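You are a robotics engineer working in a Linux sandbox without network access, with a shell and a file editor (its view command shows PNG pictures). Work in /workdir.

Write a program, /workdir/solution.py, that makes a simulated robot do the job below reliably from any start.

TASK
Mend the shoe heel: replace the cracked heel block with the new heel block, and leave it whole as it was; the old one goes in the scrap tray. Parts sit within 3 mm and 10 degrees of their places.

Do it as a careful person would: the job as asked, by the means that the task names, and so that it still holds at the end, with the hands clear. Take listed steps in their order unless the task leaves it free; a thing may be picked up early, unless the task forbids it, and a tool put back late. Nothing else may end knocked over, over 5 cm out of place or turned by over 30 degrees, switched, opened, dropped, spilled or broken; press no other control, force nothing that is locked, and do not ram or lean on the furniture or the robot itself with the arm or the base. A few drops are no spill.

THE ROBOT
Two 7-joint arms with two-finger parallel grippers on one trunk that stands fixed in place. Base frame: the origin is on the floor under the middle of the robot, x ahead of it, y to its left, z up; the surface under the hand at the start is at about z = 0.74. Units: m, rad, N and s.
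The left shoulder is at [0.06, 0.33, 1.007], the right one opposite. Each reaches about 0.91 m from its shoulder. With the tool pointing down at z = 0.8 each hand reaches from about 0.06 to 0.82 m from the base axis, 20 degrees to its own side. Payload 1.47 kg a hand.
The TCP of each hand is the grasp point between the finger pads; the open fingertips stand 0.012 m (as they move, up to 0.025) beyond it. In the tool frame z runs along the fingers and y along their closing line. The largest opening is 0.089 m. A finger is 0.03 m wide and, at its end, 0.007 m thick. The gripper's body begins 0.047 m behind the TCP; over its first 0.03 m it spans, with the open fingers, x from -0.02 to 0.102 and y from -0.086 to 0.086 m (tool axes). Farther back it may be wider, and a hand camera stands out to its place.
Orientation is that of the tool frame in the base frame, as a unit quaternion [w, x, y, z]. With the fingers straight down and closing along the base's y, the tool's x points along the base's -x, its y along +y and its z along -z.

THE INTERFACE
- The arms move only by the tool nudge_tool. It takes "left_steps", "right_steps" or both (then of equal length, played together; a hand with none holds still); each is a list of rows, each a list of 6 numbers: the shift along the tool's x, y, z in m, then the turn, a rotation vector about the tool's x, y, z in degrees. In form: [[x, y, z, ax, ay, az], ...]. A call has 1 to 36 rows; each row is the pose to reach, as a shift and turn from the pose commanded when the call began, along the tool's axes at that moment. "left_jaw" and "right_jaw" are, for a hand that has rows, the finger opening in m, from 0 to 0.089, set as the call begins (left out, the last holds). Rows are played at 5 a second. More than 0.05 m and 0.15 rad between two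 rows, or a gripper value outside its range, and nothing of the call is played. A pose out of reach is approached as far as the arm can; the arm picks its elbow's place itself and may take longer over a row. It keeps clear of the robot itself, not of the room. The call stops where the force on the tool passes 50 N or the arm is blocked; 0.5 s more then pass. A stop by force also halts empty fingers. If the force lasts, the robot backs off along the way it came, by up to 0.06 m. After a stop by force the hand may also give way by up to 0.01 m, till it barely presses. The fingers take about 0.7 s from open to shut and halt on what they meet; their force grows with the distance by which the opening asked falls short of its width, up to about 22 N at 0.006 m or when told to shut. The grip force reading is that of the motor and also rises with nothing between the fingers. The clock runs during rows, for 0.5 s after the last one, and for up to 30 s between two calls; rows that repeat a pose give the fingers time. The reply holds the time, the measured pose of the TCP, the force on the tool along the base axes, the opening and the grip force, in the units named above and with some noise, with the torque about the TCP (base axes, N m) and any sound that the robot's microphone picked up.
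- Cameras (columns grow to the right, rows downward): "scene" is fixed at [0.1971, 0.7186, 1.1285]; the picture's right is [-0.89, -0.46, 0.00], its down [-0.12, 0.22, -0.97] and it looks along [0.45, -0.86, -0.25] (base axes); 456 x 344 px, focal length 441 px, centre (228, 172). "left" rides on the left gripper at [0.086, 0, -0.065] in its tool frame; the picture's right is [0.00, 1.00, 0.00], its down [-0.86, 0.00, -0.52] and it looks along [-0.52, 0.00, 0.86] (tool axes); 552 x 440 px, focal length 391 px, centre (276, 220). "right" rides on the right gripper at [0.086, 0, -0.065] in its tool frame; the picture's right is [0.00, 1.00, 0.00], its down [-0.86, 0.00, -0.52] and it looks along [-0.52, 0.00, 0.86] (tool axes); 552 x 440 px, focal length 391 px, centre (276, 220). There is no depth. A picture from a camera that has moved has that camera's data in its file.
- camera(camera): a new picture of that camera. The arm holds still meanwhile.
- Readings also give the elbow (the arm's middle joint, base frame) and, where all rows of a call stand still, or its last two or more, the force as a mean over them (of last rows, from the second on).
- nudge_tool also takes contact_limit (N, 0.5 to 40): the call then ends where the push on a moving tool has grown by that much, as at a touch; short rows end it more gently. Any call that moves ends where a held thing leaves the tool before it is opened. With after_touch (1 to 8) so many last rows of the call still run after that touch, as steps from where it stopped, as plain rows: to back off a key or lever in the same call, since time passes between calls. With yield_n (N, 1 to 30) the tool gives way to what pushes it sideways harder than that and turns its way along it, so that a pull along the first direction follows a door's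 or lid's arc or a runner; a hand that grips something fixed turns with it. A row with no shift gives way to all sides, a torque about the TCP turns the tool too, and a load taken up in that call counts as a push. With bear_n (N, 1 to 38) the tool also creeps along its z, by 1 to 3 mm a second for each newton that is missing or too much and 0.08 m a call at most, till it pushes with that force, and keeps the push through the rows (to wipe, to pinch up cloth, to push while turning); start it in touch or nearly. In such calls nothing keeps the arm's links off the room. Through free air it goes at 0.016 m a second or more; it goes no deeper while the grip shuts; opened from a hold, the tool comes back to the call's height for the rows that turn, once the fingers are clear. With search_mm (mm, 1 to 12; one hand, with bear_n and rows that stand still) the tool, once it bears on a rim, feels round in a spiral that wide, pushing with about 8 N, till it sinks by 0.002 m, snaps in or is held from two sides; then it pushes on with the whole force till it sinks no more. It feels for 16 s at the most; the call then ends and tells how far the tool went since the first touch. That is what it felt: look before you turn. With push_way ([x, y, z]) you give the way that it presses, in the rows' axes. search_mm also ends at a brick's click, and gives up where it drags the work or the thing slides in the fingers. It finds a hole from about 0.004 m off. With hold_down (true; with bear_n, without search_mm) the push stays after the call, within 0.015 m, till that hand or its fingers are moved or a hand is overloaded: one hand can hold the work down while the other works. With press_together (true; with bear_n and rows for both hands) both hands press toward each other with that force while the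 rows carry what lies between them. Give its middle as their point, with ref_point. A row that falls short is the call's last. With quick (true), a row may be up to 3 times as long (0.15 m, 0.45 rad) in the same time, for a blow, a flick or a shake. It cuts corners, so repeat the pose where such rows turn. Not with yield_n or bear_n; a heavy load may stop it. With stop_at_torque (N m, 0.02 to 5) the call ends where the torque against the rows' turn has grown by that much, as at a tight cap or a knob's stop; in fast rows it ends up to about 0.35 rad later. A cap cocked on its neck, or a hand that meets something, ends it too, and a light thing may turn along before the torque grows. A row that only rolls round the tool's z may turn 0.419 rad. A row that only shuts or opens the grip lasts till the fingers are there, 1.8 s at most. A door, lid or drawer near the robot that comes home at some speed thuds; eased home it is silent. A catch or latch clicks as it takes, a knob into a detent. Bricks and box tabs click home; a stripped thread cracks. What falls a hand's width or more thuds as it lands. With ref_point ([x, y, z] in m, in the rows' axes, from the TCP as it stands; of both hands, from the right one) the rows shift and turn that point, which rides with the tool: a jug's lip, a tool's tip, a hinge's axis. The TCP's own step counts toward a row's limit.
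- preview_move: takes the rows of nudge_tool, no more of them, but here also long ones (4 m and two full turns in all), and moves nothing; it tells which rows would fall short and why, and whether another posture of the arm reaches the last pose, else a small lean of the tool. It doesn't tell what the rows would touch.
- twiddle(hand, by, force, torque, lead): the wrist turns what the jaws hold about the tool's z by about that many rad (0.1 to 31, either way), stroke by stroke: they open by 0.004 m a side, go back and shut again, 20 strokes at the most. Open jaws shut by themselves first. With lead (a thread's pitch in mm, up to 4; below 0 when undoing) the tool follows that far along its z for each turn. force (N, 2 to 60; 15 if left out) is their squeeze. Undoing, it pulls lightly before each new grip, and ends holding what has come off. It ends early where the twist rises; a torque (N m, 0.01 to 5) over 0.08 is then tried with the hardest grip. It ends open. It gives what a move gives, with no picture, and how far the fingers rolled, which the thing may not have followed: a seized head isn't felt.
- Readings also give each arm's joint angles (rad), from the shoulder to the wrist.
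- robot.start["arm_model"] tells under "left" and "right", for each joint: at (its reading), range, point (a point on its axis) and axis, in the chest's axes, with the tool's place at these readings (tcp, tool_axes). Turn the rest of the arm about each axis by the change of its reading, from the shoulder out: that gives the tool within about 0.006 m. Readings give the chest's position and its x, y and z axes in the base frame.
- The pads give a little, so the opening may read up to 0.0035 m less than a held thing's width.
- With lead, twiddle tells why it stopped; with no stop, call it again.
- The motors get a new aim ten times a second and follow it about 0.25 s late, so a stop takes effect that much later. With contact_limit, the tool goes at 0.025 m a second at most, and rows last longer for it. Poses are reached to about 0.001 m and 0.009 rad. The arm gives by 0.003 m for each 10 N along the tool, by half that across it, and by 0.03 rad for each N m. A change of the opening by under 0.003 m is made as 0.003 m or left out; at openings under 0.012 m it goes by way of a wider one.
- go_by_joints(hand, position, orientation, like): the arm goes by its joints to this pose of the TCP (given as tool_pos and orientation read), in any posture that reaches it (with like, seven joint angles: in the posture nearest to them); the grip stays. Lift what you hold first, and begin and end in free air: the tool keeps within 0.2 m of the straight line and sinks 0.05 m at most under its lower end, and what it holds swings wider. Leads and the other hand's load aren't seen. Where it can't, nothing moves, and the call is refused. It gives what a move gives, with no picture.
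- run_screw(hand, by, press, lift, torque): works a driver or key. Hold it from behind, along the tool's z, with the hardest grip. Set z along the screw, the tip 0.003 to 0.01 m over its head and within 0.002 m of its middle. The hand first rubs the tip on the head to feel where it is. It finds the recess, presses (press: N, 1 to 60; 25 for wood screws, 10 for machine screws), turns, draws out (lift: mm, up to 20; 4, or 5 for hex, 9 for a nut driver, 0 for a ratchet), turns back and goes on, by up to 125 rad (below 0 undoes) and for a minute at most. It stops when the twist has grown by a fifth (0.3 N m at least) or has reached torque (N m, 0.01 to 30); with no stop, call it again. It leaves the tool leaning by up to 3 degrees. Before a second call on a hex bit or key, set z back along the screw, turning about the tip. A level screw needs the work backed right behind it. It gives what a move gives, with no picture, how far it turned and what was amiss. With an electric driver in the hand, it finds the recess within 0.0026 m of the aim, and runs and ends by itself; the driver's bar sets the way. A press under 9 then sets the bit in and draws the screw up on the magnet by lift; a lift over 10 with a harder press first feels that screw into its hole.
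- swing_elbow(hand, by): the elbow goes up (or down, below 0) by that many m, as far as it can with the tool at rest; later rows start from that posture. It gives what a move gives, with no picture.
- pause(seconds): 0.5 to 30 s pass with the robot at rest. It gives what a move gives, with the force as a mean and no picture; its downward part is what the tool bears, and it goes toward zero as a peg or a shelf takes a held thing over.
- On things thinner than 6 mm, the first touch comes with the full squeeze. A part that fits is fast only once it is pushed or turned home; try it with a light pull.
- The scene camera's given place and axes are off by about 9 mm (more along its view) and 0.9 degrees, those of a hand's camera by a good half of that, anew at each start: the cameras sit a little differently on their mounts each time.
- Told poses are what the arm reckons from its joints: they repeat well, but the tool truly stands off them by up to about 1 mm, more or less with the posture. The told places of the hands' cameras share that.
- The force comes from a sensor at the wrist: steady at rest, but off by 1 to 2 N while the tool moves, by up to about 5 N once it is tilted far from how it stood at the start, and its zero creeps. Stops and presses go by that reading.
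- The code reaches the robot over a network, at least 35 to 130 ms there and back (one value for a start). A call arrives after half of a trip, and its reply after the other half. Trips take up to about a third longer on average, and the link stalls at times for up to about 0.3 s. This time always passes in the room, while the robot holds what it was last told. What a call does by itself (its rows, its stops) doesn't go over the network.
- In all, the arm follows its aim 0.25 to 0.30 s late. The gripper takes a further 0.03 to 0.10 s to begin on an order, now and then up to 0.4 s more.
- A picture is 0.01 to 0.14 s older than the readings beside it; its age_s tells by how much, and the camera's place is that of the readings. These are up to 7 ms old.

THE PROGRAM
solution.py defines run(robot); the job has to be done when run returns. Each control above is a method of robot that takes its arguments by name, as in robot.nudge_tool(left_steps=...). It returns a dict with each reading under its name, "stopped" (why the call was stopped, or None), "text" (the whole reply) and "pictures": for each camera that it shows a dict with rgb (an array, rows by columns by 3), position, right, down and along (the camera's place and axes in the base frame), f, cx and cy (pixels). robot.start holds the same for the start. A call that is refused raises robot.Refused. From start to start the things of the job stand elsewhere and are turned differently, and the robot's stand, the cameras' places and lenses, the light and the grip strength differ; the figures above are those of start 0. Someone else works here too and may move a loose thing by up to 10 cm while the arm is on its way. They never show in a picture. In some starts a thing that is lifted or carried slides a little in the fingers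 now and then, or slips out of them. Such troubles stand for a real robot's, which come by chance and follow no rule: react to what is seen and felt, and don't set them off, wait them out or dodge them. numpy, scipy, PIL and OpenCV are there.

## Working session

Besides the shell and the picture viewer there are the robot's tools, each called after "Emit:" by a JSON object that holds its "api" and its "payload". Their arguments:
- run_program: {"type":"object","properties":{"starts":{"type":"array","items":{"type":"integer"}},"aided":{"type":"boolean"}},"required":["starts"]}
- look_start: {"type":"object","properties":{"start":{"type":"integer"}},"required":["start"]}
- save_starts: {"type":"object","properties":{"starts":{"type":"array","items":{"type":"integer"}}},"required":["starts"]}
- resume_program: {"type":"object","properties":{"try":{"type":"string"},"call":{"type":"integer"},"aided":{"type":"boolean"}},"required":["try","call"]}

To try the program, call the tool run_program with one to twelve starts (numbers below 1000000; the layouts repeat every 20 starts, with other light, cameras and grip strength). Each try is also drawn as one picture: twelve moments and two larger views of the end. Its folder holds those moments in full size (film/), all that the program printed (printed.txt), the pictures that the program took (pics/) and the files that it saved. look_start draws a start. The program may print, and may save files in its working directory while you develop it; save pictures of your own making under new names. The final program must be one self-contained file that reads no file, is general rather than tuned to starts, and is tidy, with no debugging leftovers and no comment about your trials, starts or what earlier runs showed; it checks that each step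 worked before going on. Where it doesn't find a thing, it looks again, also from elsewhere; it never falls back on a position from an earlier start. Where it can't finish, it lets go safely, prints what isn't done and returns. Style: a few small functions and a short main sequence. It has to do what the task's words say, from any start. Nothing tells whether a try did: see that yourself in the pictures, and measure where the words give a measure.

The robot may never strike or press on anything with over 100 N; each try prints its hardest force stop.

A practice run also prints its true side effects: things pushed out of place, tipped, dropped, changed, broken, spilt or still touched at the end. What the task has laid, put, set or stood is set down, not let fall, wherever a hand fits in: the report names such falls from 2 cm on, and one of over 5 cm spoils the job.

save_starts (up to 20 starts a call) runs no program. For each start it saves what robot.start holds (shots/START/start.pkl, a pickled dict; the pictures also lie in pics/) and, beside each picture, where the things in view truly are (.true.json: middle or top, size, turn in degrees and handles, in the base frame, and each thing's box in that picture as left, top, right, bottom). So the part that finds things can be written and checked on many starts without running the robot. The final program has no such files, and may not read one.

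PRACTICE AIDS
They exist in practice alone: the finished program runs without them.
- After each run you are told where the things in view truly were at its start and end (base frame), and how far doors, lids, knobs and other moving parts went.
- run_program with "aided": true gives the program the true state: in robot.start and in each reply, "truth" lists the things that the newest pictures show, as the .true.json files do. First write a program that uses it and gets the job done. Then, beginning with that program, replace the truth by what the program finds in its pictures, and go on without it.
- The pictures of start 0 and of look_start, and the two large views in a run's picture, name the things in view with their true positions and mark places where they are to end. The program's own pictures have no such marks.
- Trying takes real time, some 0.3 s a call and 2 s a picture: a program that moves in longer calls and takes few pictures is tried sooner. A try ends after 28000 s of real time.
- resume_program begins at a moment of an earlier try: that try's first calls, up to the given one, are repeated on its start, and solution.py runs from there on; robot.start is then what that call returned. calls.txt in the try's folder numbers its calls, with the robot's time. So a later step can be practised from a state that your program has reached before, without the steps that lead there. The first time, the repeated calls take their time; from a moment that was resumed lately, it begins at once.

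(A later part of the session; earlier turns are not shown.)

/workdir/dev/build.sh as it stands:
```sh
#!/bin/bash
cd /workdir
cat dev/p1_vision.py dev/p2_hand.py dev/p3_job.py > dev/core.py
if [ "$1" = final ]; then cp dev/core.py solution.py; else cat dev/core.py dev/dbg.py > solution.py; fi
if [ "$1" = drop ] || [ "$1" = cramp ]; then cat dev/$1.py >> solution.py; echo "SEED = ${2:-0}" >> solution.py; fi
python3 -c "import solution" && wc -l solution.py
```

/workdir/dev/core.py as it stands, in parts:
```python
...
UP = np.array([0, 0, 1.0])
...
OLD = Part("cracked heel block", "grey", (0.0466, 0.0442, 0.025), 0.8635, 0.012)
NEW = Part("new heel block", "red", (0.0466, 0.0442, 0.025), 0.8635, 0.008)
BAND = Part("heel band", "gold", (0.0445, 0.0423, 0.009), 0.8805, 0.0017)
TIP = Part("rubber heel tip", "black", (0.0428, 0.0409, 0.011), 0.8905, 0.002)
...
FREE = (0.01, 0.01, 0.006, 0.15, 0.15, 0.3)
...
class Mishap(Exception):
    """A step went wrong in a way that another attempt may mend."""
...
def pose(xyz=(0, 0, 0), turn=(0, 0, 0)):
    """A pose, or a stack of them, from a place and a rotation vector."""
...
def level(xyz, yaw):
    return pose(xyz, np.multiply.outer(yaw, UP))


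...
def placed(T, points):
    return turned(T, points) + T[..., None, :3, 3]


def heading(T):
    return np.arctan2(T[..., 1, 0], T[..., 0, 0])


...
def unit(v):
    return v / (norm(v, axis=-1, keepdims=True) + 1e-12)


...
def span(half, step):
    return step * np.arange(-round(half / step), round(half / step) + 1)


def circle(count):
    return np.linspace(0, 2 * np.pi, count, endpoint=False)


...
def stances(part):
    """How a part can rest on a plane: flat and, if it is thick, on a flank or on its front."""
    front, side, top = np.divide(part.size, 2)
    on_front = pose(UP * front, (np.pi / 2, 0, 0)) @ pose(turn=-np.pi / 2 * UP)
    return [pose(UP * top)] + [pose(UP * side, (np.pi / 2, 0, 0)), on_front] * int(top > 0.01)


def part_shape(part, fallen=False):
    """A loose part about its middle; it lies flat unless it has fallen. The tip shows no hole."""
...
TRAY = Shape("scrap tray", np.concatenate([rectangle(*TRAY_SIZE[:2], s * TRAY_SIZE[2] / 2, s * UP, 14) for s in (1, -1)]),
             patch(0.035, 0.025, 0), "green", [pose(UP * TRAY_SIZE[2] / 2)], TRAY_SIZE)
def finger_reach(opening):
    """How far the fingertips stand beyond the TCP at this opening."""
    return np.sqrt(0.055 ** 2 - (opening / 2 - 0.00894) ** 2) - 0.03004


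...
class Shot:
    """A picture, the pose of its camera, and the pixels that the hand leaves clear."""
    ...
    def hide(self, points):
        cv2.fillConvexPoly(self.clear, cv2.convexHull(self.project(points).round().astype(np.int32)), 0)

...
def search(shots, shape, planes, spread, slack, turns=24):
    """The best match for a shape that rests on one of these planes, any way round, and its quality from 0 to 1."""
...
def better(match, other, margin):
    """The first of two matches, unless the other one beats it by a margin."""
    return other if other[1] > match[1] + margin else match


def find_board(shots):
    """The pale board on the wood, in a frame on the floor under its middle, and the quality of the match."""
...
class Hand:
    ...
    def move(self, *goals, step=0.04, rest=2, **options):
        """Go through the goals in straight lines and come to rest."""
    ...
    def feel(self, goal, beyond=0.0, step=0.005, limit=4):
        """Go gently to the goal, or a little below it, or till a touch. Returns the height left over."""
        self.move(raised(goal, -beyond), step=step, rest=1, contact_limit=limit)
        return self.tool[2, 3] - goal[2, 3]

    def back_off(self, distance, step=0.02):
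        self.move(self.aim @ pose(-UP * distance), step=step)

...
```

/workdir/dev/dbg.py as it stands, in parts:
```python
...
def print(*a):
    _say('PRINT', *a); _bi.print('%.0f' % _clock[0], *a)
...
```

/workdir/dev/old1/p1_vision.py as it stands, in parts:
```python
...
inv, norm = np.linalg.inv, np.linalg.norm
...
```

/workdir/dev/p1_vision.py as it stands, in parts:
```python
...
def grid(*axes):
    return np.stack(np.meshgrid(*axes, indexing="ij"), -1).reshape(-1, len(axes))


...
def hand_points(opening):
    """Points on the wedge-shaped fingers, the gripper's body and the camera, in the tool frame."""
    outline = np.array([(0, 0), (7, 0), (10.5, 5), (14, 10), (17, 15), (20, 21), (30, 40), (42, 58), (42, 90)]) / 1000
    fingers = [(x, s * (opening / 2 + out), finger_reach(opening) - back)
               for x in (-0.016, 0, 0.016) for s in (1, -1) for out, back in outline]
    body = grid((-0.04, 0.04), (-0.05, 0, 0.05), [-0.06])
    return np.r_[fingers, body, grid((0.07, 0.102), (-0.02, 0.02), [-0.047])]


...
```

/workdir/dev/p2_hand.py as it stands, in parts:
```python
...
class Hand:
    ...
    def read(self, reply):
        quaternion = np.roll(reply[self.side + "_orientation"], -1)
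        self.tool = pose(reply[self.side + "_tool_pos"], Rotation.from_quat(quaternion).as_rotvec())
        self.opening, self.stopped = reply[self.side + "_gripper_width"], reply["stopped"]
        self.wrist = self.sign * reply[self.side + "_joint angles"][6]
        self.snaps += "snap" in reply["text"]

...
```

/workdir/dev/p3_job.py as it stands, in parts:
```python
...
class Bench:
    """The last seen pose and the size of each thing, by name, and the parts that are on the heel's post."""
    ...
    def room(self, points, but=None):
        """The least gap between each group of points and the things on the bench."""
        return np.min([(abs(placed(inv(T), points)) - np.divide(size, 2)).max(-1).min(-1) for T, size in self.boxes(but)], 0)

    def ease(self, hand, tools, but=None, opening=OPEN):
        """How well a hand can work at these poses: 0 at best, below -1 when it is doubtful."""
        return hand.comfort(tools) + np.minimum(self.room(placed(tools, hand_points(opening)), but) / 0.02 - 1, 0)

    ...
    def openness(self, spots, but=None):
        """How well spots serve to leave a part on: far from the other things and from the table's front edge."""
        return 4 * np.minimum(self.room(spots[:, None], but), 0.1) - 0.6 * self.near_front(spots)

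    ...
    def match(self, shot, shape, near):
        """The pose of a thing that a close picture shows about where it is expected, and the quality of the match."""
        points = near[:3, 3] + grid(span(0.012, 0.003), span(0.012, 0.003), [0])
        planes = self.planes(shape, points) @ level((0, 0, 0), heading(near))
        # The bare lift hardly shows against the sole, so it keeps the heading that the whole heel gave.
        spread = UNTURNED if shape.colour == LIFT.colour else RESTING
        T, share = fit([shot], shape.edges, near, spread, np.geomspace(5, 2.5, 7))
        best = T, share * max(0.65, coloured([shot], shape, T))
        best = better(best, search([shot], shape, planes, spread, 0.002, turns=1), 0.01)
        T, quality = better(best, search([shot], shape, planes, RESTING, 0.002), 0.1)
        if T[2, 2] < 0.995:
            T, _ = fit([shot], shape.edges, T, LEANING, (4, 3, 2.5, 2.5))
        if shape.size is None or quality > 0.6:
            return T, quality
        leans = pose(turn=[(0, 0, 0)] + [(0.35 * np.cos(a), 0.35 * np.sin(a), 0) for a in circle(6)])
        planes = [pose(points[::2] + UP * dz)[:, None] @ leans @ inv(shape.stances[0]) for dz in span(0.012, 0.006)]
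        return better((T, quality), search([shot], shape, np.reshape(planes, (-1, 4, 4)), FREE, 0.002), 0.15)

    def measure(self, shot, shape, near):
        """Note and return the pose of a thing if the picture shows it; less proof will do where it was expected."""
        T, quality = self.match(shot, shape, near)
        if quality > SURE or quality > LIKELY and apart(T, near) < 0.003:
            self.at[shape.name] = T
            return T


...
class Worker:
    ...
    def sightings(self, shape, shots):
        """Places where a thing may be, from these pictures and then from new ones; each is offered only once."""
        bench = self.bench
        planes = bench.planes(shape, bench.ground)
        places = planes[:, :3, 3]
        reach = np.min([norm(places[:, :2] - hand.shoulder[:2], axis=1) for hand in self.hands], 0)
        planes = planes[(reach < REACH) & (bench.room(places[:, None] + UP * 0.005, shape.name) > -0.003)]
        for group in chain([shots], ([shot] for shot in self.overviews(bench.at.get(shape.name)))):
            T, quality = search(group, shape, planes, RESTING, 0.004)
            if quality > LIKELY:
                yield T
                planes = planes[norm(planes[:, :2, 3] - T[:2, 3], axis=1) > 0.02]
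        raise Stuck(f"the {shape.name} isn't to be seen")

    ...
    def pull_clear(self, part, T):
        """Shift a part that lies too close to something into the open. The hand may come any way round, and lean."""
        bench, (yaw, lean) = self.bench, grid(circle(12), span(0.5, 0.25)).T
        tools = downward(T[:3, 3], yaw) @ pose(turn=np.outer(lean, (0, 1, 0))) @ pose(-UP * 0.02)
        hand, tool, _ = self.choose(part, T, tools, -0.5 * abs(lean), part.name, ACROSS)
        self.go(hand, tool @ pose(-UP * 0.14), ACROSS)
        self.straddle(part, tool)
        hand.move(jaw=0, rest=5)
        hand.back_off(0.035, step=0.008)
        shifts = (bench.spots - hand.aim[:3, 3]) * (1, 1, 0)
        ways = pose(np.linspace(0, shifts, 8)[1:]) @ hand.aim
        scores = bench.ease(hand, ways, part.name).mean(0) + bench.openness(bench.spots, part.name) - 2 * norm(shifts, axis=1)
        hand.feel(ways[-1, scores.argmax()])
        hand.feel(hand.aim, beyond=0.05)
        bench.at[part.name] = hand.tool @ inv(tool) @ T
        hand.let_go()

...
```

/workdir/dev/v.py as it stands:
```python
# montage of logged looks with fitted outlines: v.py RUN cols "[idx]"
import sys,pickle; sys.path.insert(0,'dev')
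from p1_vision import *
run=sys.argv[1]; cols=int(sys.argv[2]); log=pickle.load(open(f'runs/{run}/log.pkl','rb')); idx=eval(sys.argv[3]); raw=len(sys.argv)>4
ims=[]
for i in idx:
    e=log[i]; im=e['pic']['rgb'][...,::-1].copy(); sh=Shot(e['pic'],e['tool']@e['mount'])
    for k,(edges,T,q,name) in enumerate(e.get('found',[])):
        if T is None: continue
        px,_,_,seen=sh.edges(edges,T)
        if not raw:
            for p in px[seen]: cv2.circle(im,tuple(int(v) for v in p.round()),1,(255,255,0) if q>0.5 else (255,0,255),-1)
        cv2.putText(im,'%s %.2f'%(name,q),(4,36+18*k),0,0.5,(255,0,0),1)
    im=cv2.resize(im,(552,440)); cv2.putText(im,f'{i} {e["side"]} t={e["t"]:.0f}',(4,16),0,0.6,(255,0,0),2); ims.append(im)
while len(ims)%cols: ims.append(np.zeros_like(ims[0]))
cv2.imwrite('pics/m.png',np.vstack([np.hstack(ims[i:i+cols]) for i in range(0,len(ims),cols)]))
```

```bash
cd /workdir && for s in 50 51 52 53 54 55; do echo == $s; grep -E "CRAMP|pull_clear|PRINT" runs/021_start$s/log.txt | cut -c1-150; done; echo; awk '/CRAMP rubber/{f=1} f' runs/021_start55/log.txt | cut -c1-230 | head -70
```

```text
== 50
 121.8 c67  PRINT Trying again: the fingers didn't get down round the new heel block.
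 235.7 c124 CRAMP heel band edge
 310.3 c162 CRAMP rubber heel tip edge
 347.6 c182 PRINT The heel is mended.
== 51
 147.6 c83  CRAMP new heel block toe
 251.8 c137 CRAMP heel band edge
 328.3 c176 CRAMP rubber heel tip edge
 355.4 c188 >> pull_clear rubber heel tip (0.7083 0.5145 0.7452) y-0.7 t0.0
 420.4 c217 PRINT The heel is mended.
== 52
 158.1 c87  CRAMP new heel block edge
 212.7 c114 PRINT Trying again: the heel band slipped out of the fingers.
 284.9 c152 CRAMP rubber heel tip edge
 324.6 c172 PRINT The heel is mended.
== 53
 157.8 c84  CRAMP new heel block edge
 237.9 c122 CRAMP heel band side
 246.1 c126 >> pull_clear heel band (0.4390 -0.1174 0.7565) y-51.3 t0.0
 344.8 c171 CRAMP rubber heel tip side
 380.6 c191 PRINT The heel is mended.
== 54
 146.4 c83  CRAMP new heel block edge
 222.8 c121 CRAMP heel band side
 240.9 c129 >> pull_clear heel band (0.4637 -0.1279 0.7566) y174.8 t0.0
 332.9 c174 CRAMP rubber heel tip edge
 365.7 c192 PRINT The heel is mended.
== 55
 134.9 c74  PRINT Trying again: the new heel block slipped out of the fingers.
 243.7 c130 CRAMP heel band edge
 325.1 c169 CRAMP rubber heel tip toe
 327.4 c171 >> pull_clear rubber heel tip (0.5334 -0.0861 0.7575) y-104.3 t0.0
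 357.0 c183 PRINT Trying again: the fingers didn't get down round the rubber heel tip.
 361.5 c187 >> pull_clear rubber heel tip (0.5165 -0.1085 0.7572) y-116.2 t0.1
 462.3 c231 PRINT The heel is mended.

 325.1 c169 CRAMP rubber heel tip toe
 325.1 c169 >> pick rubber heel tip
 327.4 c170     l 8 {'left_jaw': 0.06} [0.5282, -0.083, 0.9383] F [0.3, 0.0, 0.1] w 0.0604 j7 -27 E [0.2871, 0.2679, 1.19]  
 327.4 c170 LOOK #45 left (0.5282 -0.0830 0.9383) y-88.5 t0.2
 327.4 c171   match rubber heel tip black 45 q 0.58 moved 13.0 (0.5334 -0.0861 0.7575) y-104.3 t0.0 ERR 0.4 -0.1 0.5 yaw 0.7 (true tilt 0) 0.2s
 327.4 c171 >> pull_clear rubber heel tip (0.5334 -0.0861 0.7575) y-104.3 t0.0
 330.7 c172     l 12 {'left_jaw': 0.07} [0.4948, -0.1523, 0.9041] F [0.8, -0.5, 0.3] w 0.0701 j7 -52 E [0.242, 0.1209, 1.115]  
 330.7 c172 >> straddle rubber heel tip (0.5286 -0.0944 0.7815) y-120.0 t28.6
 330.7 c172 >> feel (0.5286 -0.0944 0.7815) y-120.0 t28.6
 337.2 c173     l 29 {'contact_limit': 4} [0.5292, -0.0946, 0.7819] F [0.7, -0.3, 0.5] w 0.0701 j7 -44 E [0.2891, 0.1708, 1.1119]  
 337.2 c173 << left 0.4 mm
 339.2 c174     l 5 {'left_jaw': 0.0} [0.5288, -0.0945, 0.7815] F [0.8, -0.4, 0.3] w 0.04 j7 -44 E [0.2891, 0.1708, 1.1119]  
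 341.2 c175     l 7  [0.5204, -0.1092, 0.8123] F [0.7, -0.1, 0.1] w 0.04 j7 -45 E [0.2789, 0.163, 1.1189]  
 341.2 c175 >> feel (0.5131 -0.1149 0.8123) y-120.0 t28.6
 342.6 c176     l 3 {'contact_limit': 4} [0.5131, -0.1151, 0.8118] F [0.7, -0.4, 0.1] w 0.04 j7 -45 E [0.2769, 0.159, 1.118]  
 342.6 c176 << left -0.5 mm
 342.6 c176 >> feel (0.5131 -0.1150 0.8120) y-120.0 t28.6
 345.0 c177     l 12 {'contact_limit': 4} [0.5134, -0.1145, 0.7812] F [0.3, -0.5, 0.9] w 0.04 j7 -43 E [0.2831, 0.158, 1.104] stopped in row 9 (left hand): the force on the tool changed by as much as was asked; the c 
 345.0 c177 << left -30.8 mm
 346.6 c178     l 4 {'left_jaw': 0.047} [0.5134, -0.1145, 0.7812] F [0.5, -0.6, 0.3] w 0.0473 j7 -43 E [0.2831, 0.158, 1.104]  
 348.2 c179     l 5  [0.5008, -0.1353, 0.825] F [0.5, -0.3, 0.0] w 0.0473 j7 -45 E [0.2678, 0.144, 1.1109]  
 351.3 c180     l 12 {'left_jaw': 0.06} [0.5176, -0.109, 0.8572] F [0.2, 0.1, 0.0] w 0.06 j7 -37 E [0.3048, 0.256, 1.1589]  
 351.3 c180 LOOK #46 left (0.5176 -0.1090 0.8572) y-104.4 t0.3
 351.3 c181   match rubber heel tip black 46 q 0.66 moved 8.1 (0.5166 -0.1089 0.7573) y-115.9 t0.1 ERR 0.6 0.1 0.3 yaw 0.1 (true tilt 0) 0.1s
 354.1 c182     l 10 {'left_jaw': 0.06} [0.516, -0.1101, 0.8575] F [0.3, -0.1, 0.2] w 0.06 j7 -48 E [0.306, 0.2561, 1.1571]  
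 354.1 c182 >> straddle rubber heel tip (0.5157 -0.1107 0.7775) y-115.9 t0.1
 354.1 c182 >> feel (0.5157 -0.1107 0.7775) y-115.9 t0.1
 357.0 c183     l 17 {'contact_limit': 4} [0.5157, -0.1106, 0.8118] F [0.2, 0.0, 0.2] w 0.06 j7 -47 E [0.3131, 0.2531, 1.143] stopped in row 11 (left hand): the force on the tool changed by as much as was asked; the  
 357.0 c183 << left 34.3 mm
 357.0 c183 PRINT Trying again: the fingers didn't get down round the rubber heel tip.
 357.0 c183 >> recover rubber heel tip
 358.6 c184     l 4 {'left_jaw': 0.067} [0.516, -0.1104, 0.812] F [0.2, 0.1, 0.0] w 0.0672 j7 -47 E [0.3139, 0.2531, 1.142]  
 360.3 c185     l 5  [0.5155, -0.1105, 0.8616] F [0.6, 0.2, 0.0] w 0.0672 j7 -49 E [0.303, 0.2551, 1.1611]  
 360.3 c185 >> pick rubber heel tip
 361.5 c186     l 3 {'left_jaw': 0.06} [0.516, -0.1107, 0.857] F [0.2, 0.0, 0.0] w 0.06 j7 -49 E [0.3042, 0.254, 1.1591]  
 361.5 c186 LOOK #47 left (0.5160 -0.1107 0.8570) y-116.0 t0.1
 361.5 c187   match rubber heel tip black 47 q 0.71 moved 0.4 (0.5165 -0.1085 0.7572) y-116.2 t0.1 ERR 0.5 0.5 0.2 yaw -0.2 (true tilt 0) 0.1s
 361.5 c187 >> pull_clear rubber heel tip (0.5165 -0.1085 0.7572) y-116.2 t0.1
 363.8 c188     l 7  [0.5159, -0.1103, 1.0203] F [0.4, -0.1, -0.1] w 0.06 j7 -55 E [0.2739, 0.23, 1.189]  
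 366.5 c189    J l [0.2991, 0.4203, 1.1294] E [-0.0851, 0.2821, 1.263] [-0.326, -0.714, -0.019, 2.178, -0.014, 1.681, -1.545] [-0.36 -0.6   0.    2.1   0.    1.7  -1.56]  
 372.7 c190     r 28 {'right_jaw': 0.07} [0.5163, -0.1849, 0.9049] F [-0.9, 1.2, -1.3] w 0.0696 j7 94 E [0.1489, -0.4271, 1.2738]  
 372.7 c190 >> straddle rubber heel tip (0.5165 -0.1181 0.7815) y-90.0 t28.6
 372.7 c190 >> feel (0.5165 -0.1181 0.7815) y-90.0 t28.6
 379.3 c191     r 30 {'contact_limit': 4} [0.5166, -0.1173, 0.7813] F [-0.7, 1.1, -1.1] w 0.0696 j7 101 E [0.2428, -0.418, 1.225]  
 379.3 c191 << left -0.2 mm
 381.3 c192     r 5 {'right_jaw': 0.0} [0.5162, -0.1173, 0.7813] F [-1.1, 1.3, -1.2] w 0.0464 j7 101 E [0.2428, -0.418, 1.225]  
 383.4 c193     r 7  [0.5165, -0.1339, 0.8121] F [-0.7, 1.4, -1.4] w 0.0464 j7 100 E [0.219, -0.4268, 1.2389]  
 383.4 c193 >> feel (0.6107 -0.2075 0.8121) y-89.9 t28.7
 389.1 c194     r 25 {'contact_limit': 4} [0.6099, -0.2084, 0.8122] F [-0.9, 1.4, -1.3] w 0.0464 j7 95 E [0.2531, -0.4479, 1.201]  
 389.1 c194 << left 0.1 mm
 389.1 c194 >> feel (0.6102 -0.2080 0.8122) y-89.9 t28.7
 392.0 c195     r 12 {'contact_limit': 4} [0.6108, -0.2088, 0.7693] F [-0.3, 1.2, -0.5] w 0.0464 j7 94 E [0.2699, -0.4488, 1.1811] stopped in row 11 (right hand): the force on the tool changed by as much as was asked; the 
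 392.0 c195 << left -42.9 mm
 393.6 c196     r 4 {'right_jaw': 0.053399999999999996} [0.6102, -0.2081, 0.7691] F [-0.5, 0.9, -1.2] w 0.0532 j7 94 E [0.2699, -0.4489, 1.1819]  
 395.2 c197     r 5  [0.6102, -0.2319, 0.8132] F [-1.0, 1.4, -0.9] w 0.0532 j7 92 E [0.2471, -0.452, 1.2039]  
 401.9 c198     r 30 {'right_jaw': 0.06} [0.6103, -0.2011, 0.825] F [-1.2, 0.6, -0.3] w 0.06 j7 -21 E [0.276, -0.4329, 1.184]  
 401.9 c198 LOOK #48 right (0.6103 -0.2011 0.8250) y63.6 t0.1
 401.9 c199   match rubber heel tip black 48 q 0.77 moved 3.7 (0.6139 -0.1998 0.7455) y-114.9 t0.2 ERR -0.1 -0.8 0.5 yaw 0.1 (true tilt 0) 0.1s
 403.4 c200     r 3 {'right_jaw': 0.06} [0.613, -0.2015, 0.8259] F [-0.9, 0.6, -0.7] w 0.06 j7 -22 E [0.277, -0.4329, 1.182]  
 403.4 c200 >> straddle rubber heel tip (0.6131 -0.2016 0.7658) y65.1 t0.2
 403.4 c200 >> feel (0.6131 -0.2016 0.7658) y65.1 t0.2
 406.8 c201     r 14 {'contact_limit': 4} [0.6135, -0.2011, 0.7657] F [-1.2, 0.4, -0.6] w 0.06 j7 -20 E [0.2949, -0.431, 1.159]  
 406.8 c201 << left -0.1 mm
 406.8 c201 LOOK #49 right (0.6135 -0.2011 0.7657) y65.1 t0.1
 406.8 c202   match rubber heel tip black 49 q 0.69 moved 1.0 (0.6141 -0.1991 0.7461) y-115.0 t0.2 ERR 0.1 -0.1 1.1 yaw -0.0 (true tilt 0) 0.1s
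 408.9 c203     r 5 {'right_jaw': 0.0} [0.6136, -0.2012, 0.766] F [-1.2, 0.3, -0.6] w 0.0396 j7 -20 E [0.295, -0.4341, 1.157]  
 408.9 c203 LOOK #50 right (0.6136 -0.2012 0.7660) y65.3 t0.4
 408.9 c204   hold rubber heel tip q 0.00 at [ 2.1  0.  19.9] change [0. 0. 0.] [ 0. -0. -0.] bias [-0.6  0.2  0.1] ERR 0.4 0.8 0.1 yaw 0.3 (true tilt 0)
 410.9 c205     r 6  [0.6133, -0.2017, 0.7962] F [-1.0, 0.9, -0.9] w 0.0396 j7 -22 E [0.2859, -0.4339, 1.1709]  
 410.9 c205 >> park
```

```bash
cd /workdir && awk '/>> pick new/{f=1} f' runs/021_start50/log.txt | cut -c1-230 | head -32
```

```text
 107.9 c61  >> pick new heel block
 109.8 c62      l 5  [0.5901, 0.2542, 1.0203] F [-0.1, 0.0, 0.2] w 0.0595 j7 -3 E [0.165, 0.282, 1.2809]  
 112.3 c63     J l [0.2998, 0.4201, 1.1298] E [-0.084, 0.2819, 1.263] [-0.33, -0.714, -0.019, 2.178, -0.009, 1.677, -1.545] [-0.36 -0.6   0.    2.1   0.    1.7  -1.56]  
 117.4 c64      r 22 {'right_jaw': 0.06} [0.5385, -0.2311, 0.8423] F [0.3, 0.1, -0.6] w 0.0602 j7 3 E [0.184, -0.3411, 1.277]  
 117.4 c64  LOOK #18 right (0.5385 -0.2311 0.8423) y16.6 t0.3
 117.4 c65    match new heel block red 18 q 0.88 moved 5.2 (0.5351 -0.2293 0.7644) y16.4 t0.0 ERR -0.9 -0.3 0.4 yaw -0.6 (true tilt 0) 0.1s
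 119.0 c66      r 3 {'right_jaw': 0.06} [0.5368, -0.2285, 0.8432] F [0.3, 0.4, -0.2] w 0.0602 j7 3 E [0.183, -0.34, 1.278]  
 119.0 c66  >> straddle new heel block (0.5370 -0.2287 0.7833) y16.4 t0.0
 119.0 c66  >> feel (0.5370 -0.2287 0.7833) y16.4 t0.0
 121.8 c67      r 13 {'contact_limit': 4} [0.5368, -0.2302, 0.7981] F [-0.3, -0.8, 1.2] w 0.0602 j7 6 E [0.208, -0.3448, 1.2648] stopped in row 11 (right hand): the force on the tool changed by as much as was asked; the 
 121.8 c67  << left 14.8 mm
 121.8 c67  PRINT Trying again: the fingers didn't get down round the new heel block.
 121.8 c67  >> recover new heel block
 123.5 c68      r 4 {'right_jaw': 0.0672} [0.5362, -0.2291, 0.798] F [0.2, 0.2, 0.2] w 0.0669 j7 6 E [0.208, -0.3448, 1.2648]  
 125.1 c69      r 5  [0.5366, -0.229, 0.8475] F [0.1, 0.1, -0.1] w 0.0669 j7 3 E [0.1788, -0.3389, 1.28]  
 125.1 c69  >> pick new heel block
 129.8 c70      r 20 {'right_jaw': 0.06} [0.5349, -0.2288, 0.8431] F [0.3, 0.1, -0.1] w 0.0602 j7 -86 E [0.18, -0.3438, 1.2789]  
 129.8 c70  LOOK #19 right (0.5349 -0.2288 0.8431) y106.4 t0.2
 129.8 c71    match new heel block red 19 q 0.06 moved 6.1 (0.5347 -0.2325 0.7644) y25.0 t0.0 ERR 11.7 -54.5 0.4 yaw 1.0 (true tilt 0) 0.0s
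 129.8 c71    search new heel block red [19] 17397 24  q 0.86 (0.5235 -0.1783 0.7641) y23.6 t0.0 ERR 0.5 -0.3 0.1 yaw -0.4 (true tilt 0) 0.1s
 134.4 c72      r 18 {'right_jaw': 0.06} [0.525, -0.1773, 0.8829] F [0.4, 0.0, 0.3] w 0.0602 j7 0 E [0.1632, -0.3239, 1.286]  
 134.4 c72  LOOK #20 right (0.5250 -0.1773 0.8829) y23.7 t0.3
 134.4 c73    match new heel block red 20 q 0.95 moved 1.2 (0.5224 -0.1784 0.7640) y23.9 t0.0 ERR -0.6 -0.4 -0.0 yaw -0.1 (true tilt 0) 0.1s
 136.1 c74      r 4 {'right_jaw': 0.06} [0.5241, -0.1773, 0.8431] F [0.0, -0.2, -0.3] w 0.0602 j7 2 E [0.1831, -0.3269, 1.278]  
 136.1 c74  >> straddle new heel block (0.5242 -0.1776 0.7829) y23.9 t0.0
 136.1 c74  >> feel (0.5242 -0.1776 0.7829) y23.9 t0.0
 139.6 c75      r 14 {'contact_limit': 4} [0.5243, -0.1779, 0.7829] F [0.1, -0.1, 0.3] w 0.0602 j7 7 E [0.2189, -0.3332, 1.258]  
 139.6 c75  << left 0.0 mm
 139.6 c75  LOOK #21 right (0.5243 -0.1779 0.7829) y24.1 t0.1
 139.6 c76    match new heel block red 21 q 0.84 moved 1.3 (0.5234 -0.1784 0.7648) y23.8 t0.0 ERR 0.4 -0.4 0.8 yaw -0.2 (true tilt 0) 0.1s
 139.6 c76  >> feel (0.5252 -0.1776 0.7836) y23.8 t0.0
 140.9 c77      r 2 {'contact_limit': 4} [0.5253, -0.1771, 0.783] F [-0.1, -0.2, -0.2] w 0.0602 j7 8 E [0.2202, -0.333, 1.258]  
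```

```bash
cd /workdir && python3 - <<'EOF'
p='dev/p3_job.py'; s=open(p).read()
s=s.replace("scores = bench.ease(hand, ways, part.name).mean(0) + bench.openness(bench.spots, part.name) - 2 * norm(shifts, axis=1)",
"scores = bench.ease(hand, ways, part.name).mean(0) + 2 * bench.openness(bench.spots, part.name) - norm(shifts, axis=1)")
open(p,'w').write(s)
p='dev/p1_vision.py'; s=open(p).read()
s=s.replace("body = grid((-0.04, 0.04), (-0.05, 0, 0.05), [-0.06])","body = grid((-0.05, 0.05), (-0.045, 0, 0.045), [-0.07])")
open(p,'w').write(s)
EOF
for s in 42 43; do echo == $s; awk '/DROP rubber/{f=1} f' runs/018_start$s/log.txt | grep -vE "^ *[0-9.]+ c[0-9]+ +(l|r|J) " | cut -c1-200 | head -60; done
```

```text
== 42
  35.0 c22  DROP rubber heel tip
  38.8 c24  PRINT Trying again: the rubber heel tip slipped out of the fingers.
  38.8 c24  >> recover rubber heel tip
  42.0 c26  >> pick rubber heel tip
  43.5 c27  LOOK #6 left (0.6561 0.1893 0.9578) y-75.3 t0.2
  43.5 c28    match rubber heel tip black 6 q 0.00 moved 3.6 (0.6590 0.1903 0.7575) y-77.1 t0.0 ERR 24.0 52.3 -12.5 yaw 8.9 (true tilt 45) 0.0s
  43.5 c28    search rubber heel tip black [6] 17677 24  q 0.68 (0.6325 0.1384 0.7575) y-87.3 t0.0 ERR -2.5 0.4 -12.5 yaw -1.3 (true tilt 45) 0.1s
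  49.7 c29  LOOK #7 left (0.6327 0.1365 0.8878) y92.6 t0.0
  49.7 c30    match rubber heel tip black 7 q 0.35 moved 6.2 (0.6360 0.1336 0.7575) y-88.0 t0.0 ERR 1.0 -4.4 -12.5 yaw -2.0 (true tilt 45) 0.3s
  52.2 c31  LOOK #8 left (0.6447 0.1937 1.0302) y92.6 t0.0
  52.2 c32    search rubber heel tip black [8] 17634 24  q 0.58 (0.6319 0.0700 0.7575) y14.9 t0.0 ERR -3.1 -68.0 -12.5 yaw 100.9 (true tilt 45) 0.1s
  56.7 c33  LOOK #9 left (0.6340 0.0707 0.9571) y14.9 t0.3
  56.7 c34    match rubber heel tip black 9 q 0.37 moved 1.8 (0.6334 0.0708 0.7575) y15.5 t0.0 ERR -1.6 -67.2 -12.5 yaw 101.5 (true tilt 45) 0.3s
  58.2 c35  >> feel (0.6354 0.0713 0.7778) y15.5 t0.0
  62.7 c36  << left 93.4 mm
  62.7 c36  PRINT Trying again: the hand met something on its way to the rubber heel tip.
  62.7 c36  >> recover rubber heel tip
  65.9 c38  >> on_heel rubber heel tip
  67.7 c39  LOOK #10 left (0.6011 0.0701 0.9712) y15.5 t0.3
  67.7 c40    match heel gold 10 q 0.94 moved 0.8 (0.6014 0.0705 0.0003) y-75.8 t0.0 ERR -0.6 -0.5 0.3 yaw -0.8 (true tilt 0) 0.2s
  67.7 c40    match heel black 10 q 0.31 moved 1.6 (0.6017 0.0718 0.0009) y-75.4 t0.0 ERR -0.3 0.8 0.9 yaw -0.4 (true tilt 0) 0.0s
  67.7 c40  >> pick rubber heel tip
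  71.7 c41  LOOK #11 left (0.6026 0.0679 0.9723) y-74.8 t0.3
  71.7 c42    match rubber heel tip black 11 q 0.19 moved 1.0 (0.6016 0.0691 0.8915) y-74.9 t0.0 ERR -33.4 -68.9 121.5 yaw 11.1 (true tilt 45) 0.1s
  71.7 c42    search rubber heel tip black [11] 17677 24  q 0.35 (0.6443 0.1392 0.7575) y-166.5 t0.0 ERR 9.3 1.2 -12.5 yaw -80.5 (true tilt 45) 0.1s
  75.8 c43  LOOK #12 left (0.6424 0.1388 0.9571) y13.6 t0.3
  75.8 c44    match rubber heel tip black 12 q 0.87 moved 29.0 (0.6354 0.1387 0.7729) y-86.4 t24.8 ERR 0.4 0.7 2.9 yaw -0.4 (true tilt 45) 0.2s
  80.6 c46  LOOK #13 left (0.6675 0.1331 0.9547) y94.1 t11.9
  80.6 c47    match rubber heel tip black 13 q 0.59 moved 18.2 (0.6333 0.1354 0.7575) y-88.0 t0.0 ERR -1.7 -2.6 -12.5 yaw -2.0 (true tilt 45) 0.2s
  83.2 c48  LOOK #14 left (0.6323 0.1339 0.8880) y91.8 t0.3
  83.2 c49    match rubber heel tip black 14 q 0.35 moved 2.9 (0.6359 0.1343 0.7575) y-87.9 t0.0 ERR 0.9 -3.7 -12.5 yaw -1.9 (true tilt 45) 0.2s
  84.7 c50  >> feel (0.6360 0.1323 0.7778) y92.1 t0.0
  89.3 c51  << left 19.9 mm
  89.3 c51  PRINT Trying again: the hand met something on its way to the rubber heel tip.
  89.3 c51  >> recover rubber heel tip
  92.5 c53  >> pick rubber heel tip
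  93.9 c54  LOOK #15 left (0.6356 0.1323 0.8881) y91.9 t0.1
  93.9 c55    match rubber heel tip black 15 q 0.35 moved 0.6 (0.6354 0.1345 0.7575) y-87.6 t0.0 ERR 0.4 -3.5 -12.5 yaw -1.6 (true tilt 45) 0.3s
  95.4 c56  >> feel (0.6355 0.1325 0.7778) y92.4 t0.0
 100.2 c57  << left 20.3 mm
 100.2 c57  PRINT Trying again: the hand met something on its way to the rubber heel tip.
 100.2 c57  >> recover rubber heel tip
 103.4 c59  >> pick rubber heel tip
 104.6 c60  LOOK #16 left (0.6361 0.1328 0.8876) y92.4 t0.1
 104.6 c61    match rubber heel tip black 16 q 0.51 moved 15.1 (0.6360 0.1308 0.7452) y-90.4 t20.9 ERR 1.0 -7.2 -24.8 yaw -4.4 (true tilt 45) 0.3s
 107.2 c62  LOOK #17 left (0.6214 0.1537 0.8407) y90.0 t20.8
 107.2 c63    match rubber heel tip black 17 q 0.24 moved 14.1 (0.6327 0.1396 0.7575) y-90.6 t0.0 ERR -2.3 1.6 -12.5 yaw -4.6 (true tilt 45) 0.3s
 107.2 c63    search rubber heel tip black [17] 17677 24  q 0.28 (0.5754 0.0727 0.7575) y-165.9 t0.0 ERR -59.6 -65.3 -12.5 yaw -79.9 (true tilt 45) 0.1s
 110.0 c64  LOOK #18 left (0.6270 0.1343 1.0292) y89.6 t0.0
 110.0 c65    search rubber heel tip black [18] 17677 24  q 0.45 (0.6365 0.1359 0.7575) y-64.7 t0.0 ERR 1.5 -2.1 -12.5 yaw 21.3 (true tilt 45) 0.1s
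 116.0 c66  LOOK #19 left (0.6379 0.1339 0.9378) y-64.4 t0.3
 116.0 c67    match rubber heel tip black 19 q 0.50 moved 13.5 (0.6323 0.1410 0.7574) y-86.0 t0.0 ERR -2.7 3.0 -12.6 yaw 0.0 (true tilt 45) 0.2s
 119.1 c68  LOOK #20 left (0.5493 0.1501 1.0997) y-90.2 t0.3
 119.1 c69    search rubber heel tip black [20] 17637 24  q 0.11 (0.3678 0.0630 0.7455) y151.0 t0.0 ERR -267.2 -75.0 -24.5 yaw -123.0 (true tilt 45) 0.1s
 125.5 c70  LOOK #21 left (0.5201 0.1501 1.1005) y89.9 t0.3
 125.5 c71    search rubber heel tip black [21] 17637 24  q 0.17 (0.5736 0.0590 0.7575) y-71.1 t0.0 ERR -61.4 -79.0 -12.5 yaw 14.9 (true tilt 45) 0.1s
 135.3 c74  LOOK #22 right (0.5491 -0.1484 1.0988) y90.1 t0.2
 135.3 c75    search rubber heel tip black [22] 17637 24  q 0.34 (0.3826 -0.1004 0.7455) y-154.3 t0.0 ERR -252.4 -238.4 -24.5 yaw -68.3 (true tilt 45) 0.1s
 144.9 c78  LOOK #23 left (0.3801 -0.1021 0.8272) y-154.3 t0.2
 144.9 c79    match rubber heel tip black 23 q 0.08 moved 2.8 (0.3826 -0.1019 0.7455) y-151.1 t0.0 ERR -252.4 -239.9 -24.5 yaw -65.1 (true tilt 45) 0.0s
== 43
 234.5 c136 DROP rubber heel tip
 238.1 c138 PRINT Trying again: the rubber heel tip slipped out of the fingers.
 238.1 c138 >> recover rubber heel tip
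 241.3 c140 >> pick rubber heel tip
 248.3 c141 LOOK #39 left (0.6293 0.1887 0.8377) y90.8 t0.2
 248.3 c142   match rubber heel tip black 39 q 0.28 moved 44.9 (0.6234 0.1975 0.7517) y177.8 t20.2 ERR -7.6 -56.5 -32.3 yaw -93.2 (true tilt 6) 0.1s
 248.3 c142   search rubber heel tip black [39] 17020 24  q 0.29 (0.5923 0.0988 0.7575) y-19.0 t0.0 ERR -38.7 -155.2 -26.5 yaw 70.0 (true tilt 6) 0.1s
 250.7 c143 LOOK #40 left (0.6295 0.1923 1.0299) y90.8 t0.2
 250.7 c144   search rubber heel tip black [40] 17020 24  q 0.34 (0.6577 0.1019 0.7575) y0.9 t0.0 ERR 26.7 -152.1 -26.5 yaw 89.9 (true tilt 6) 0.1s
 255.1 c145 LOOK #41 left (0.6600 0.1015 0.9577) y0.9 t0.2
 255.1 c146   match rubber heel tip black 41 q 0.36 moved 3.8 (0.6578 0.0981 0.7575) y1.0 t0.0 ERR 26.8 -155.9 -26.5 yaw 90.0 (true tilt 6) 0.2s
 259.7 c147 LOOK #42 left (0.5505 0.1505 1.1002) y-90.0 t0.3
 259.7 c148   search rubber heel tip black [42] 16984 24  q 0.55 (0.6344 0.2650 0.7610) y-87.9 t0.0 ERR 3.4 11.0 -23.0 yaw 1.1 (true tilt 6) 0.1s
 263.3 c149 LOOK #43 left (0.6347 0.2630 0.8413) y-87.7 t0.3
 263.3 c150   match rubber heel tip black 43 q 0.39 moved 13.6 (0.6249 0.2729 0.7574) y-90.1 t0.0 ERR -6.1 18.9 -26.6 yaw -1.1 (true tilt 6) 0.3s
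 270.0 c151 LOOK #44 left (0.5197 0.1498 1.1002) y89.9 t0.3
 270.0 c152   search rubber heel tip black [44] 16924 24  q 0.29 (0.6017 0.0998 0.7575) y-179.0 t0.0 ERR -29.3 -154.2 -26.5 yaw -90.0 (true tilt 6) 0.1s
 277.1 c154 LOOK #45 left (0.3298 0.2002 1.1504) y-160.0 t0.2
 277.1 c155   search rubber heel tip black [45] 16924 24  q 0.71 (0.6518 0.2582 0.7609) y-87.8 t0.0 ERR 20.8 4.2 -23.1 yaw 1.2 (true tilt 6) 0.1s
 282.7 c156 LOOK #46 left (0.6519 0.2546 0.8408) y-87.9 t0.4
 282.7 c157   match rubber heel tip black 46 q 0.23 moved 17.5 (0.6357 0.2625 0.7575) y-89.0 t0.0 ERR 4.7 8.5 -26.5 yaw 0.0 (true tilt 6) 0.3s
 286.9 c159 LOOK #47 left (0.3498 -0.0004 1.1507) y179.8 t0.3
 286.9 c160   search rubber heel tip black [47] 16898 24  q 0.57 (0.6046 0.0976 0.7575) y179.4 t0.0 ERR -26.4 -156.4 -26.5 yaw -91.6 (true tilt 6) 0.1s
 294.8 c162 LOOK #48 left (0.6035 0.0980 0.9378) y-0.2 t0.5
 294.8 c163   match rubber heel tip black 48 q 0.11 moved 7.7 (0.5995 0.0963 0.7575) y173.9 t0.0 ERR -31.5 -157.7 -26.5 yaw -97.1 (true tilt 6) 0.0s
 303.1 c166 LOOK #49 right (0.5508 -0.1503 1.0999) y89.6 t0.3
 303.1 c167   search rubber heel tip black [49] 16862 24  q 0.36 (0.3831 -0.0902 0.7455) y129.5 t0.0 ERR -247.9 -344.2 -38.5 yaw -141.5 (true tilt 6) 0.1s
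 311.9 c170 LOOK #50 left (0.3810 -0.0890 0.8273) y-50.8 t0.3
 311.9 c171   match rubber heel tip black 50 q 0.08 moved 2.1 (0.3820 -0.0919 0.7455) y128.9 t0.0 ERR -249.0 -345.9 -38.5 yaw -142.1 (true tilt 6) 0.0s
 322.4 c174 LOOK #51 right (0.5215 -0.1502 1.0982) y-89.8 t0.4
 322.4 c175   search rubber heel tip black [51] 16828 24  q 0.76 (0.6385 0.2910 0.7575) y172.4 t0.0 ERR 7.5 37.0 -26.5 yaw -98.6 (true tilt 6) 0.1s
 333.2 c178 LOOK #52 left (0.6364 0.2893 0.8374) y-7.6 t0.1
 333.2 c179   match rubber heel tip black 52 q 0.08 moved 5.8 (0.6430 0.2890 0.7575) y162.8 t0.0 ERR 12.0 35.0 -26.5 yaw -108.2 (true tilt 6) 0.0s
 340.9 c183 LOOK #53 right (0.3294 -0.1995 1.1503) y160.2 t0.3
 340.9 c184   search rubber heel tip black [53] 16801 24  q 0.51 (0.3762 -0.3942 0.7455) y113.6 t0.0 ERR -254.8 -648.2 -38.5 yaw -157.4 (true tilt 6) 0.1s
 349.8 c186 LOOK #54 right (0.3766 -0.3927 0.8258) y-66.3 t0.3
 349.8 c187   match rubber heel tip black 54 q 0.19 moved 17.1 (0.3628 -0.4048 0.7455) y95.2 t0.0 ERR -268.2 -658.8 -38.5 yaw -175.8 (true tilt 6) 0.2s
 349.8 c187 PRINT Stopped: the rubber heel tip isn't to be seen. Not done: pressing on the tip.
```

```bash
cd /workdir && python3 - <<'EOF'
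p='dev/p3_job.py'; s=open(p).read()
s=s.replace('''        hand.move(jaw=0, rest=5)
        hand.back_off(0.035, step=0.008)
        shifts''','''        hand.move(jaw=0, rest=5)
        if hand.opening < 0.02 or hand.feel(tool @ pose(-UP * 0.035)) < -0.01:
            raise Mishap(f"the {part.name} couldn't be pulled clear")
        shifts''')
s=s.replace("hand.feel(hand.aim, beyond=0.05)","hand.feel(hand.aim, beyond=0.08)")
s=s.replace("(bench.room(places[:, None] + UP * 0.005, shape.name) > -0.003)","(bench.room(places[:, None] + UP * 0.02, shape.name) > -0.012)")
old=s[s.index("        leans = pose(turn=[(0, 0, 0)]"):s.index("    def measure(self, shot, shape, near):")]
new='''        # It may lean on something or lie on top of it, and so be nearer to the camera than it seems.
        leans = pose(turn=[(0, 0, 0)] + [(0.4 * np.cos(a), 0.4 * np.sin(a), 0) for a in circle(6)]) @ inv(shape.stances[0])
        points = T[:3, 3] + grid(span(0.012, 0.004), span(0.012, 0.004), [0])
        points = points[:, None] + np.outer(np.arange(-0.008, 0.04, 0.008), unit(shot.camera[:3, 3] - T[:3, 3]))
        planes = (pose(points)[..., None, :, :] @ leans).reshape(-1, 4, 4)
        return better((T, quality), search([shot], shape, planes, FREE, 0.002), 0.15)

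'''
s=s.replace(old,new)
open(p,'w').write(s)
EOF
dev/build.sh >/dev/null
cat > dev/t20.py <<'EOF'
# replay Bench.match on logged looks of dropped parts: t20.py RUN part "[idx]"
import sys,pickle,time; sys.path.insert(0,'dev')
from core import *
run=sys.argv[1]; part={'tip':TIP,'band':BAND,'new':NEW,'old':OLD}[sys.argv[2]]
log=pickle.load(open(f'runs/{run}/log.pkl','rb'))
shots=[Shot(e['pic'],e['tool']@e['mount']) for e in log[:3]]
board,_=find_board(shots); bench=Bench(board,shots)
for e in log:
    for edges,T,q,name in e.get('found',[]):
        if name==TRAY.name and q>0.6: bench.at[name]=T
for i,near in eval(sys.argv[3]):
    e=log[i]; sh=Shot(e['pic'],e['tool']@e['mount'])
    for s in (1,-1): sh.hide(placed(e['tool'],grid((-0.016,0.018),s*(e['opening']/2+np.array([-0.0005,0.016])),(-0.04,finger_reach(e['opening'])-0.001))))
    t0=time.time(); T,q=bench.match(sh,part_shape(part,True),level(near[:3],np.radians(near[3])))
    tr=[t for t in e['truth'] if t['name']==part.name]
    print(i,'q %.2f'%q,T[:3,3].round(4),'yaw %.0f tilt %.0f'%(np.degrees(heading(T)),np.degrees(np.arccos(T[2,2]))),[(t['centre'],t['yaw'],t.get('tilt')) for t in tr],'%.1fs'%(time.time()-t0))
EOF
python3 dev/t20.py 018_start43 tip "[(43,(0.6344,0.2650,0.761,-88)),(46,(0.6518,0.2582,0.761,-88)),(52,(0.6385,0.291,0.7575,172)),(41,(0.6577,0.1019,0.7575,1))]"
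python3 dev/t20.py 018_start42 tip "[(7,(0.6325,0.1384,0.7575,-87)),(12,(0.6443,0.1392,0.7575,-166)),(13,(0.6354,0.1387,0.7729,-86)),(14,(0.6333,0.1354,0.7575,-88)),(16,(0.6354,0.1345,0.7575,-88)),(19,(0.6365,0.1359,0.7575,-65))]"
python3 dev/v.py 018_start42 3 "[6,7,12,13,14,19]" raw
```

```text
43 q 0.62 [0.6308 0.2497 0.7859] yaw -89 tilt 4 [([0.631, 0.254, 0.784], -89.0, 6)] 0.2s
46 q 0.67 [0.6314 0.252  0.7862] yaw -88 tilt 9 [([0.631, 0.254, 0.784], -89.0, 6)] 0.2s
52 q 0.08 [0.643  0.289  0.7575] yaw 163 tilt 0 [([0.631, 0.254, 0.784], -89.0, 6)] 0.0s
41 q 0.53 [0.6616 0.0972 0.7709] yaw 1 tilt 13 [([0.631, 0.254, 0.784], -89.0, 6)] 0.2s
7 q 0.35 [0.636  0.1336 0.7575] yaw -88 tilt 0 [([0.635, 0.138, 0.77], -86.0, 45)] 0.2s
12 q 0.83 [0.6371 0.1378 0.7755] yaw -78 tilt 20 [([0.635, 0.138, 0.77], -86.0, 45)] 0.2s
13 q 0.59 [0.6333 0.1354 0.7575] yaw -88 tilt 0 [([0.635, 0.138, 0.77], -86.0, 45)] 0.2s
14 q 0.35 [0.636  0.1343 0.7575] yaw -88 tilt 0 [([0.635, 0.138, 0.77], -86.0, 45)] 0.2s
16 q 0.36 [0.6361 0.1343 0.7575] yaw -88 tilt 0 [([0.635, 0.138, 0.77], -86.0, 45)] 0.2s
19 q 0.68 [0.632  0.1431 0.7593] yaw -87 tilt 22 [([0.635, 0.138, 0.77], -86.0, 45)] 0.2s
```

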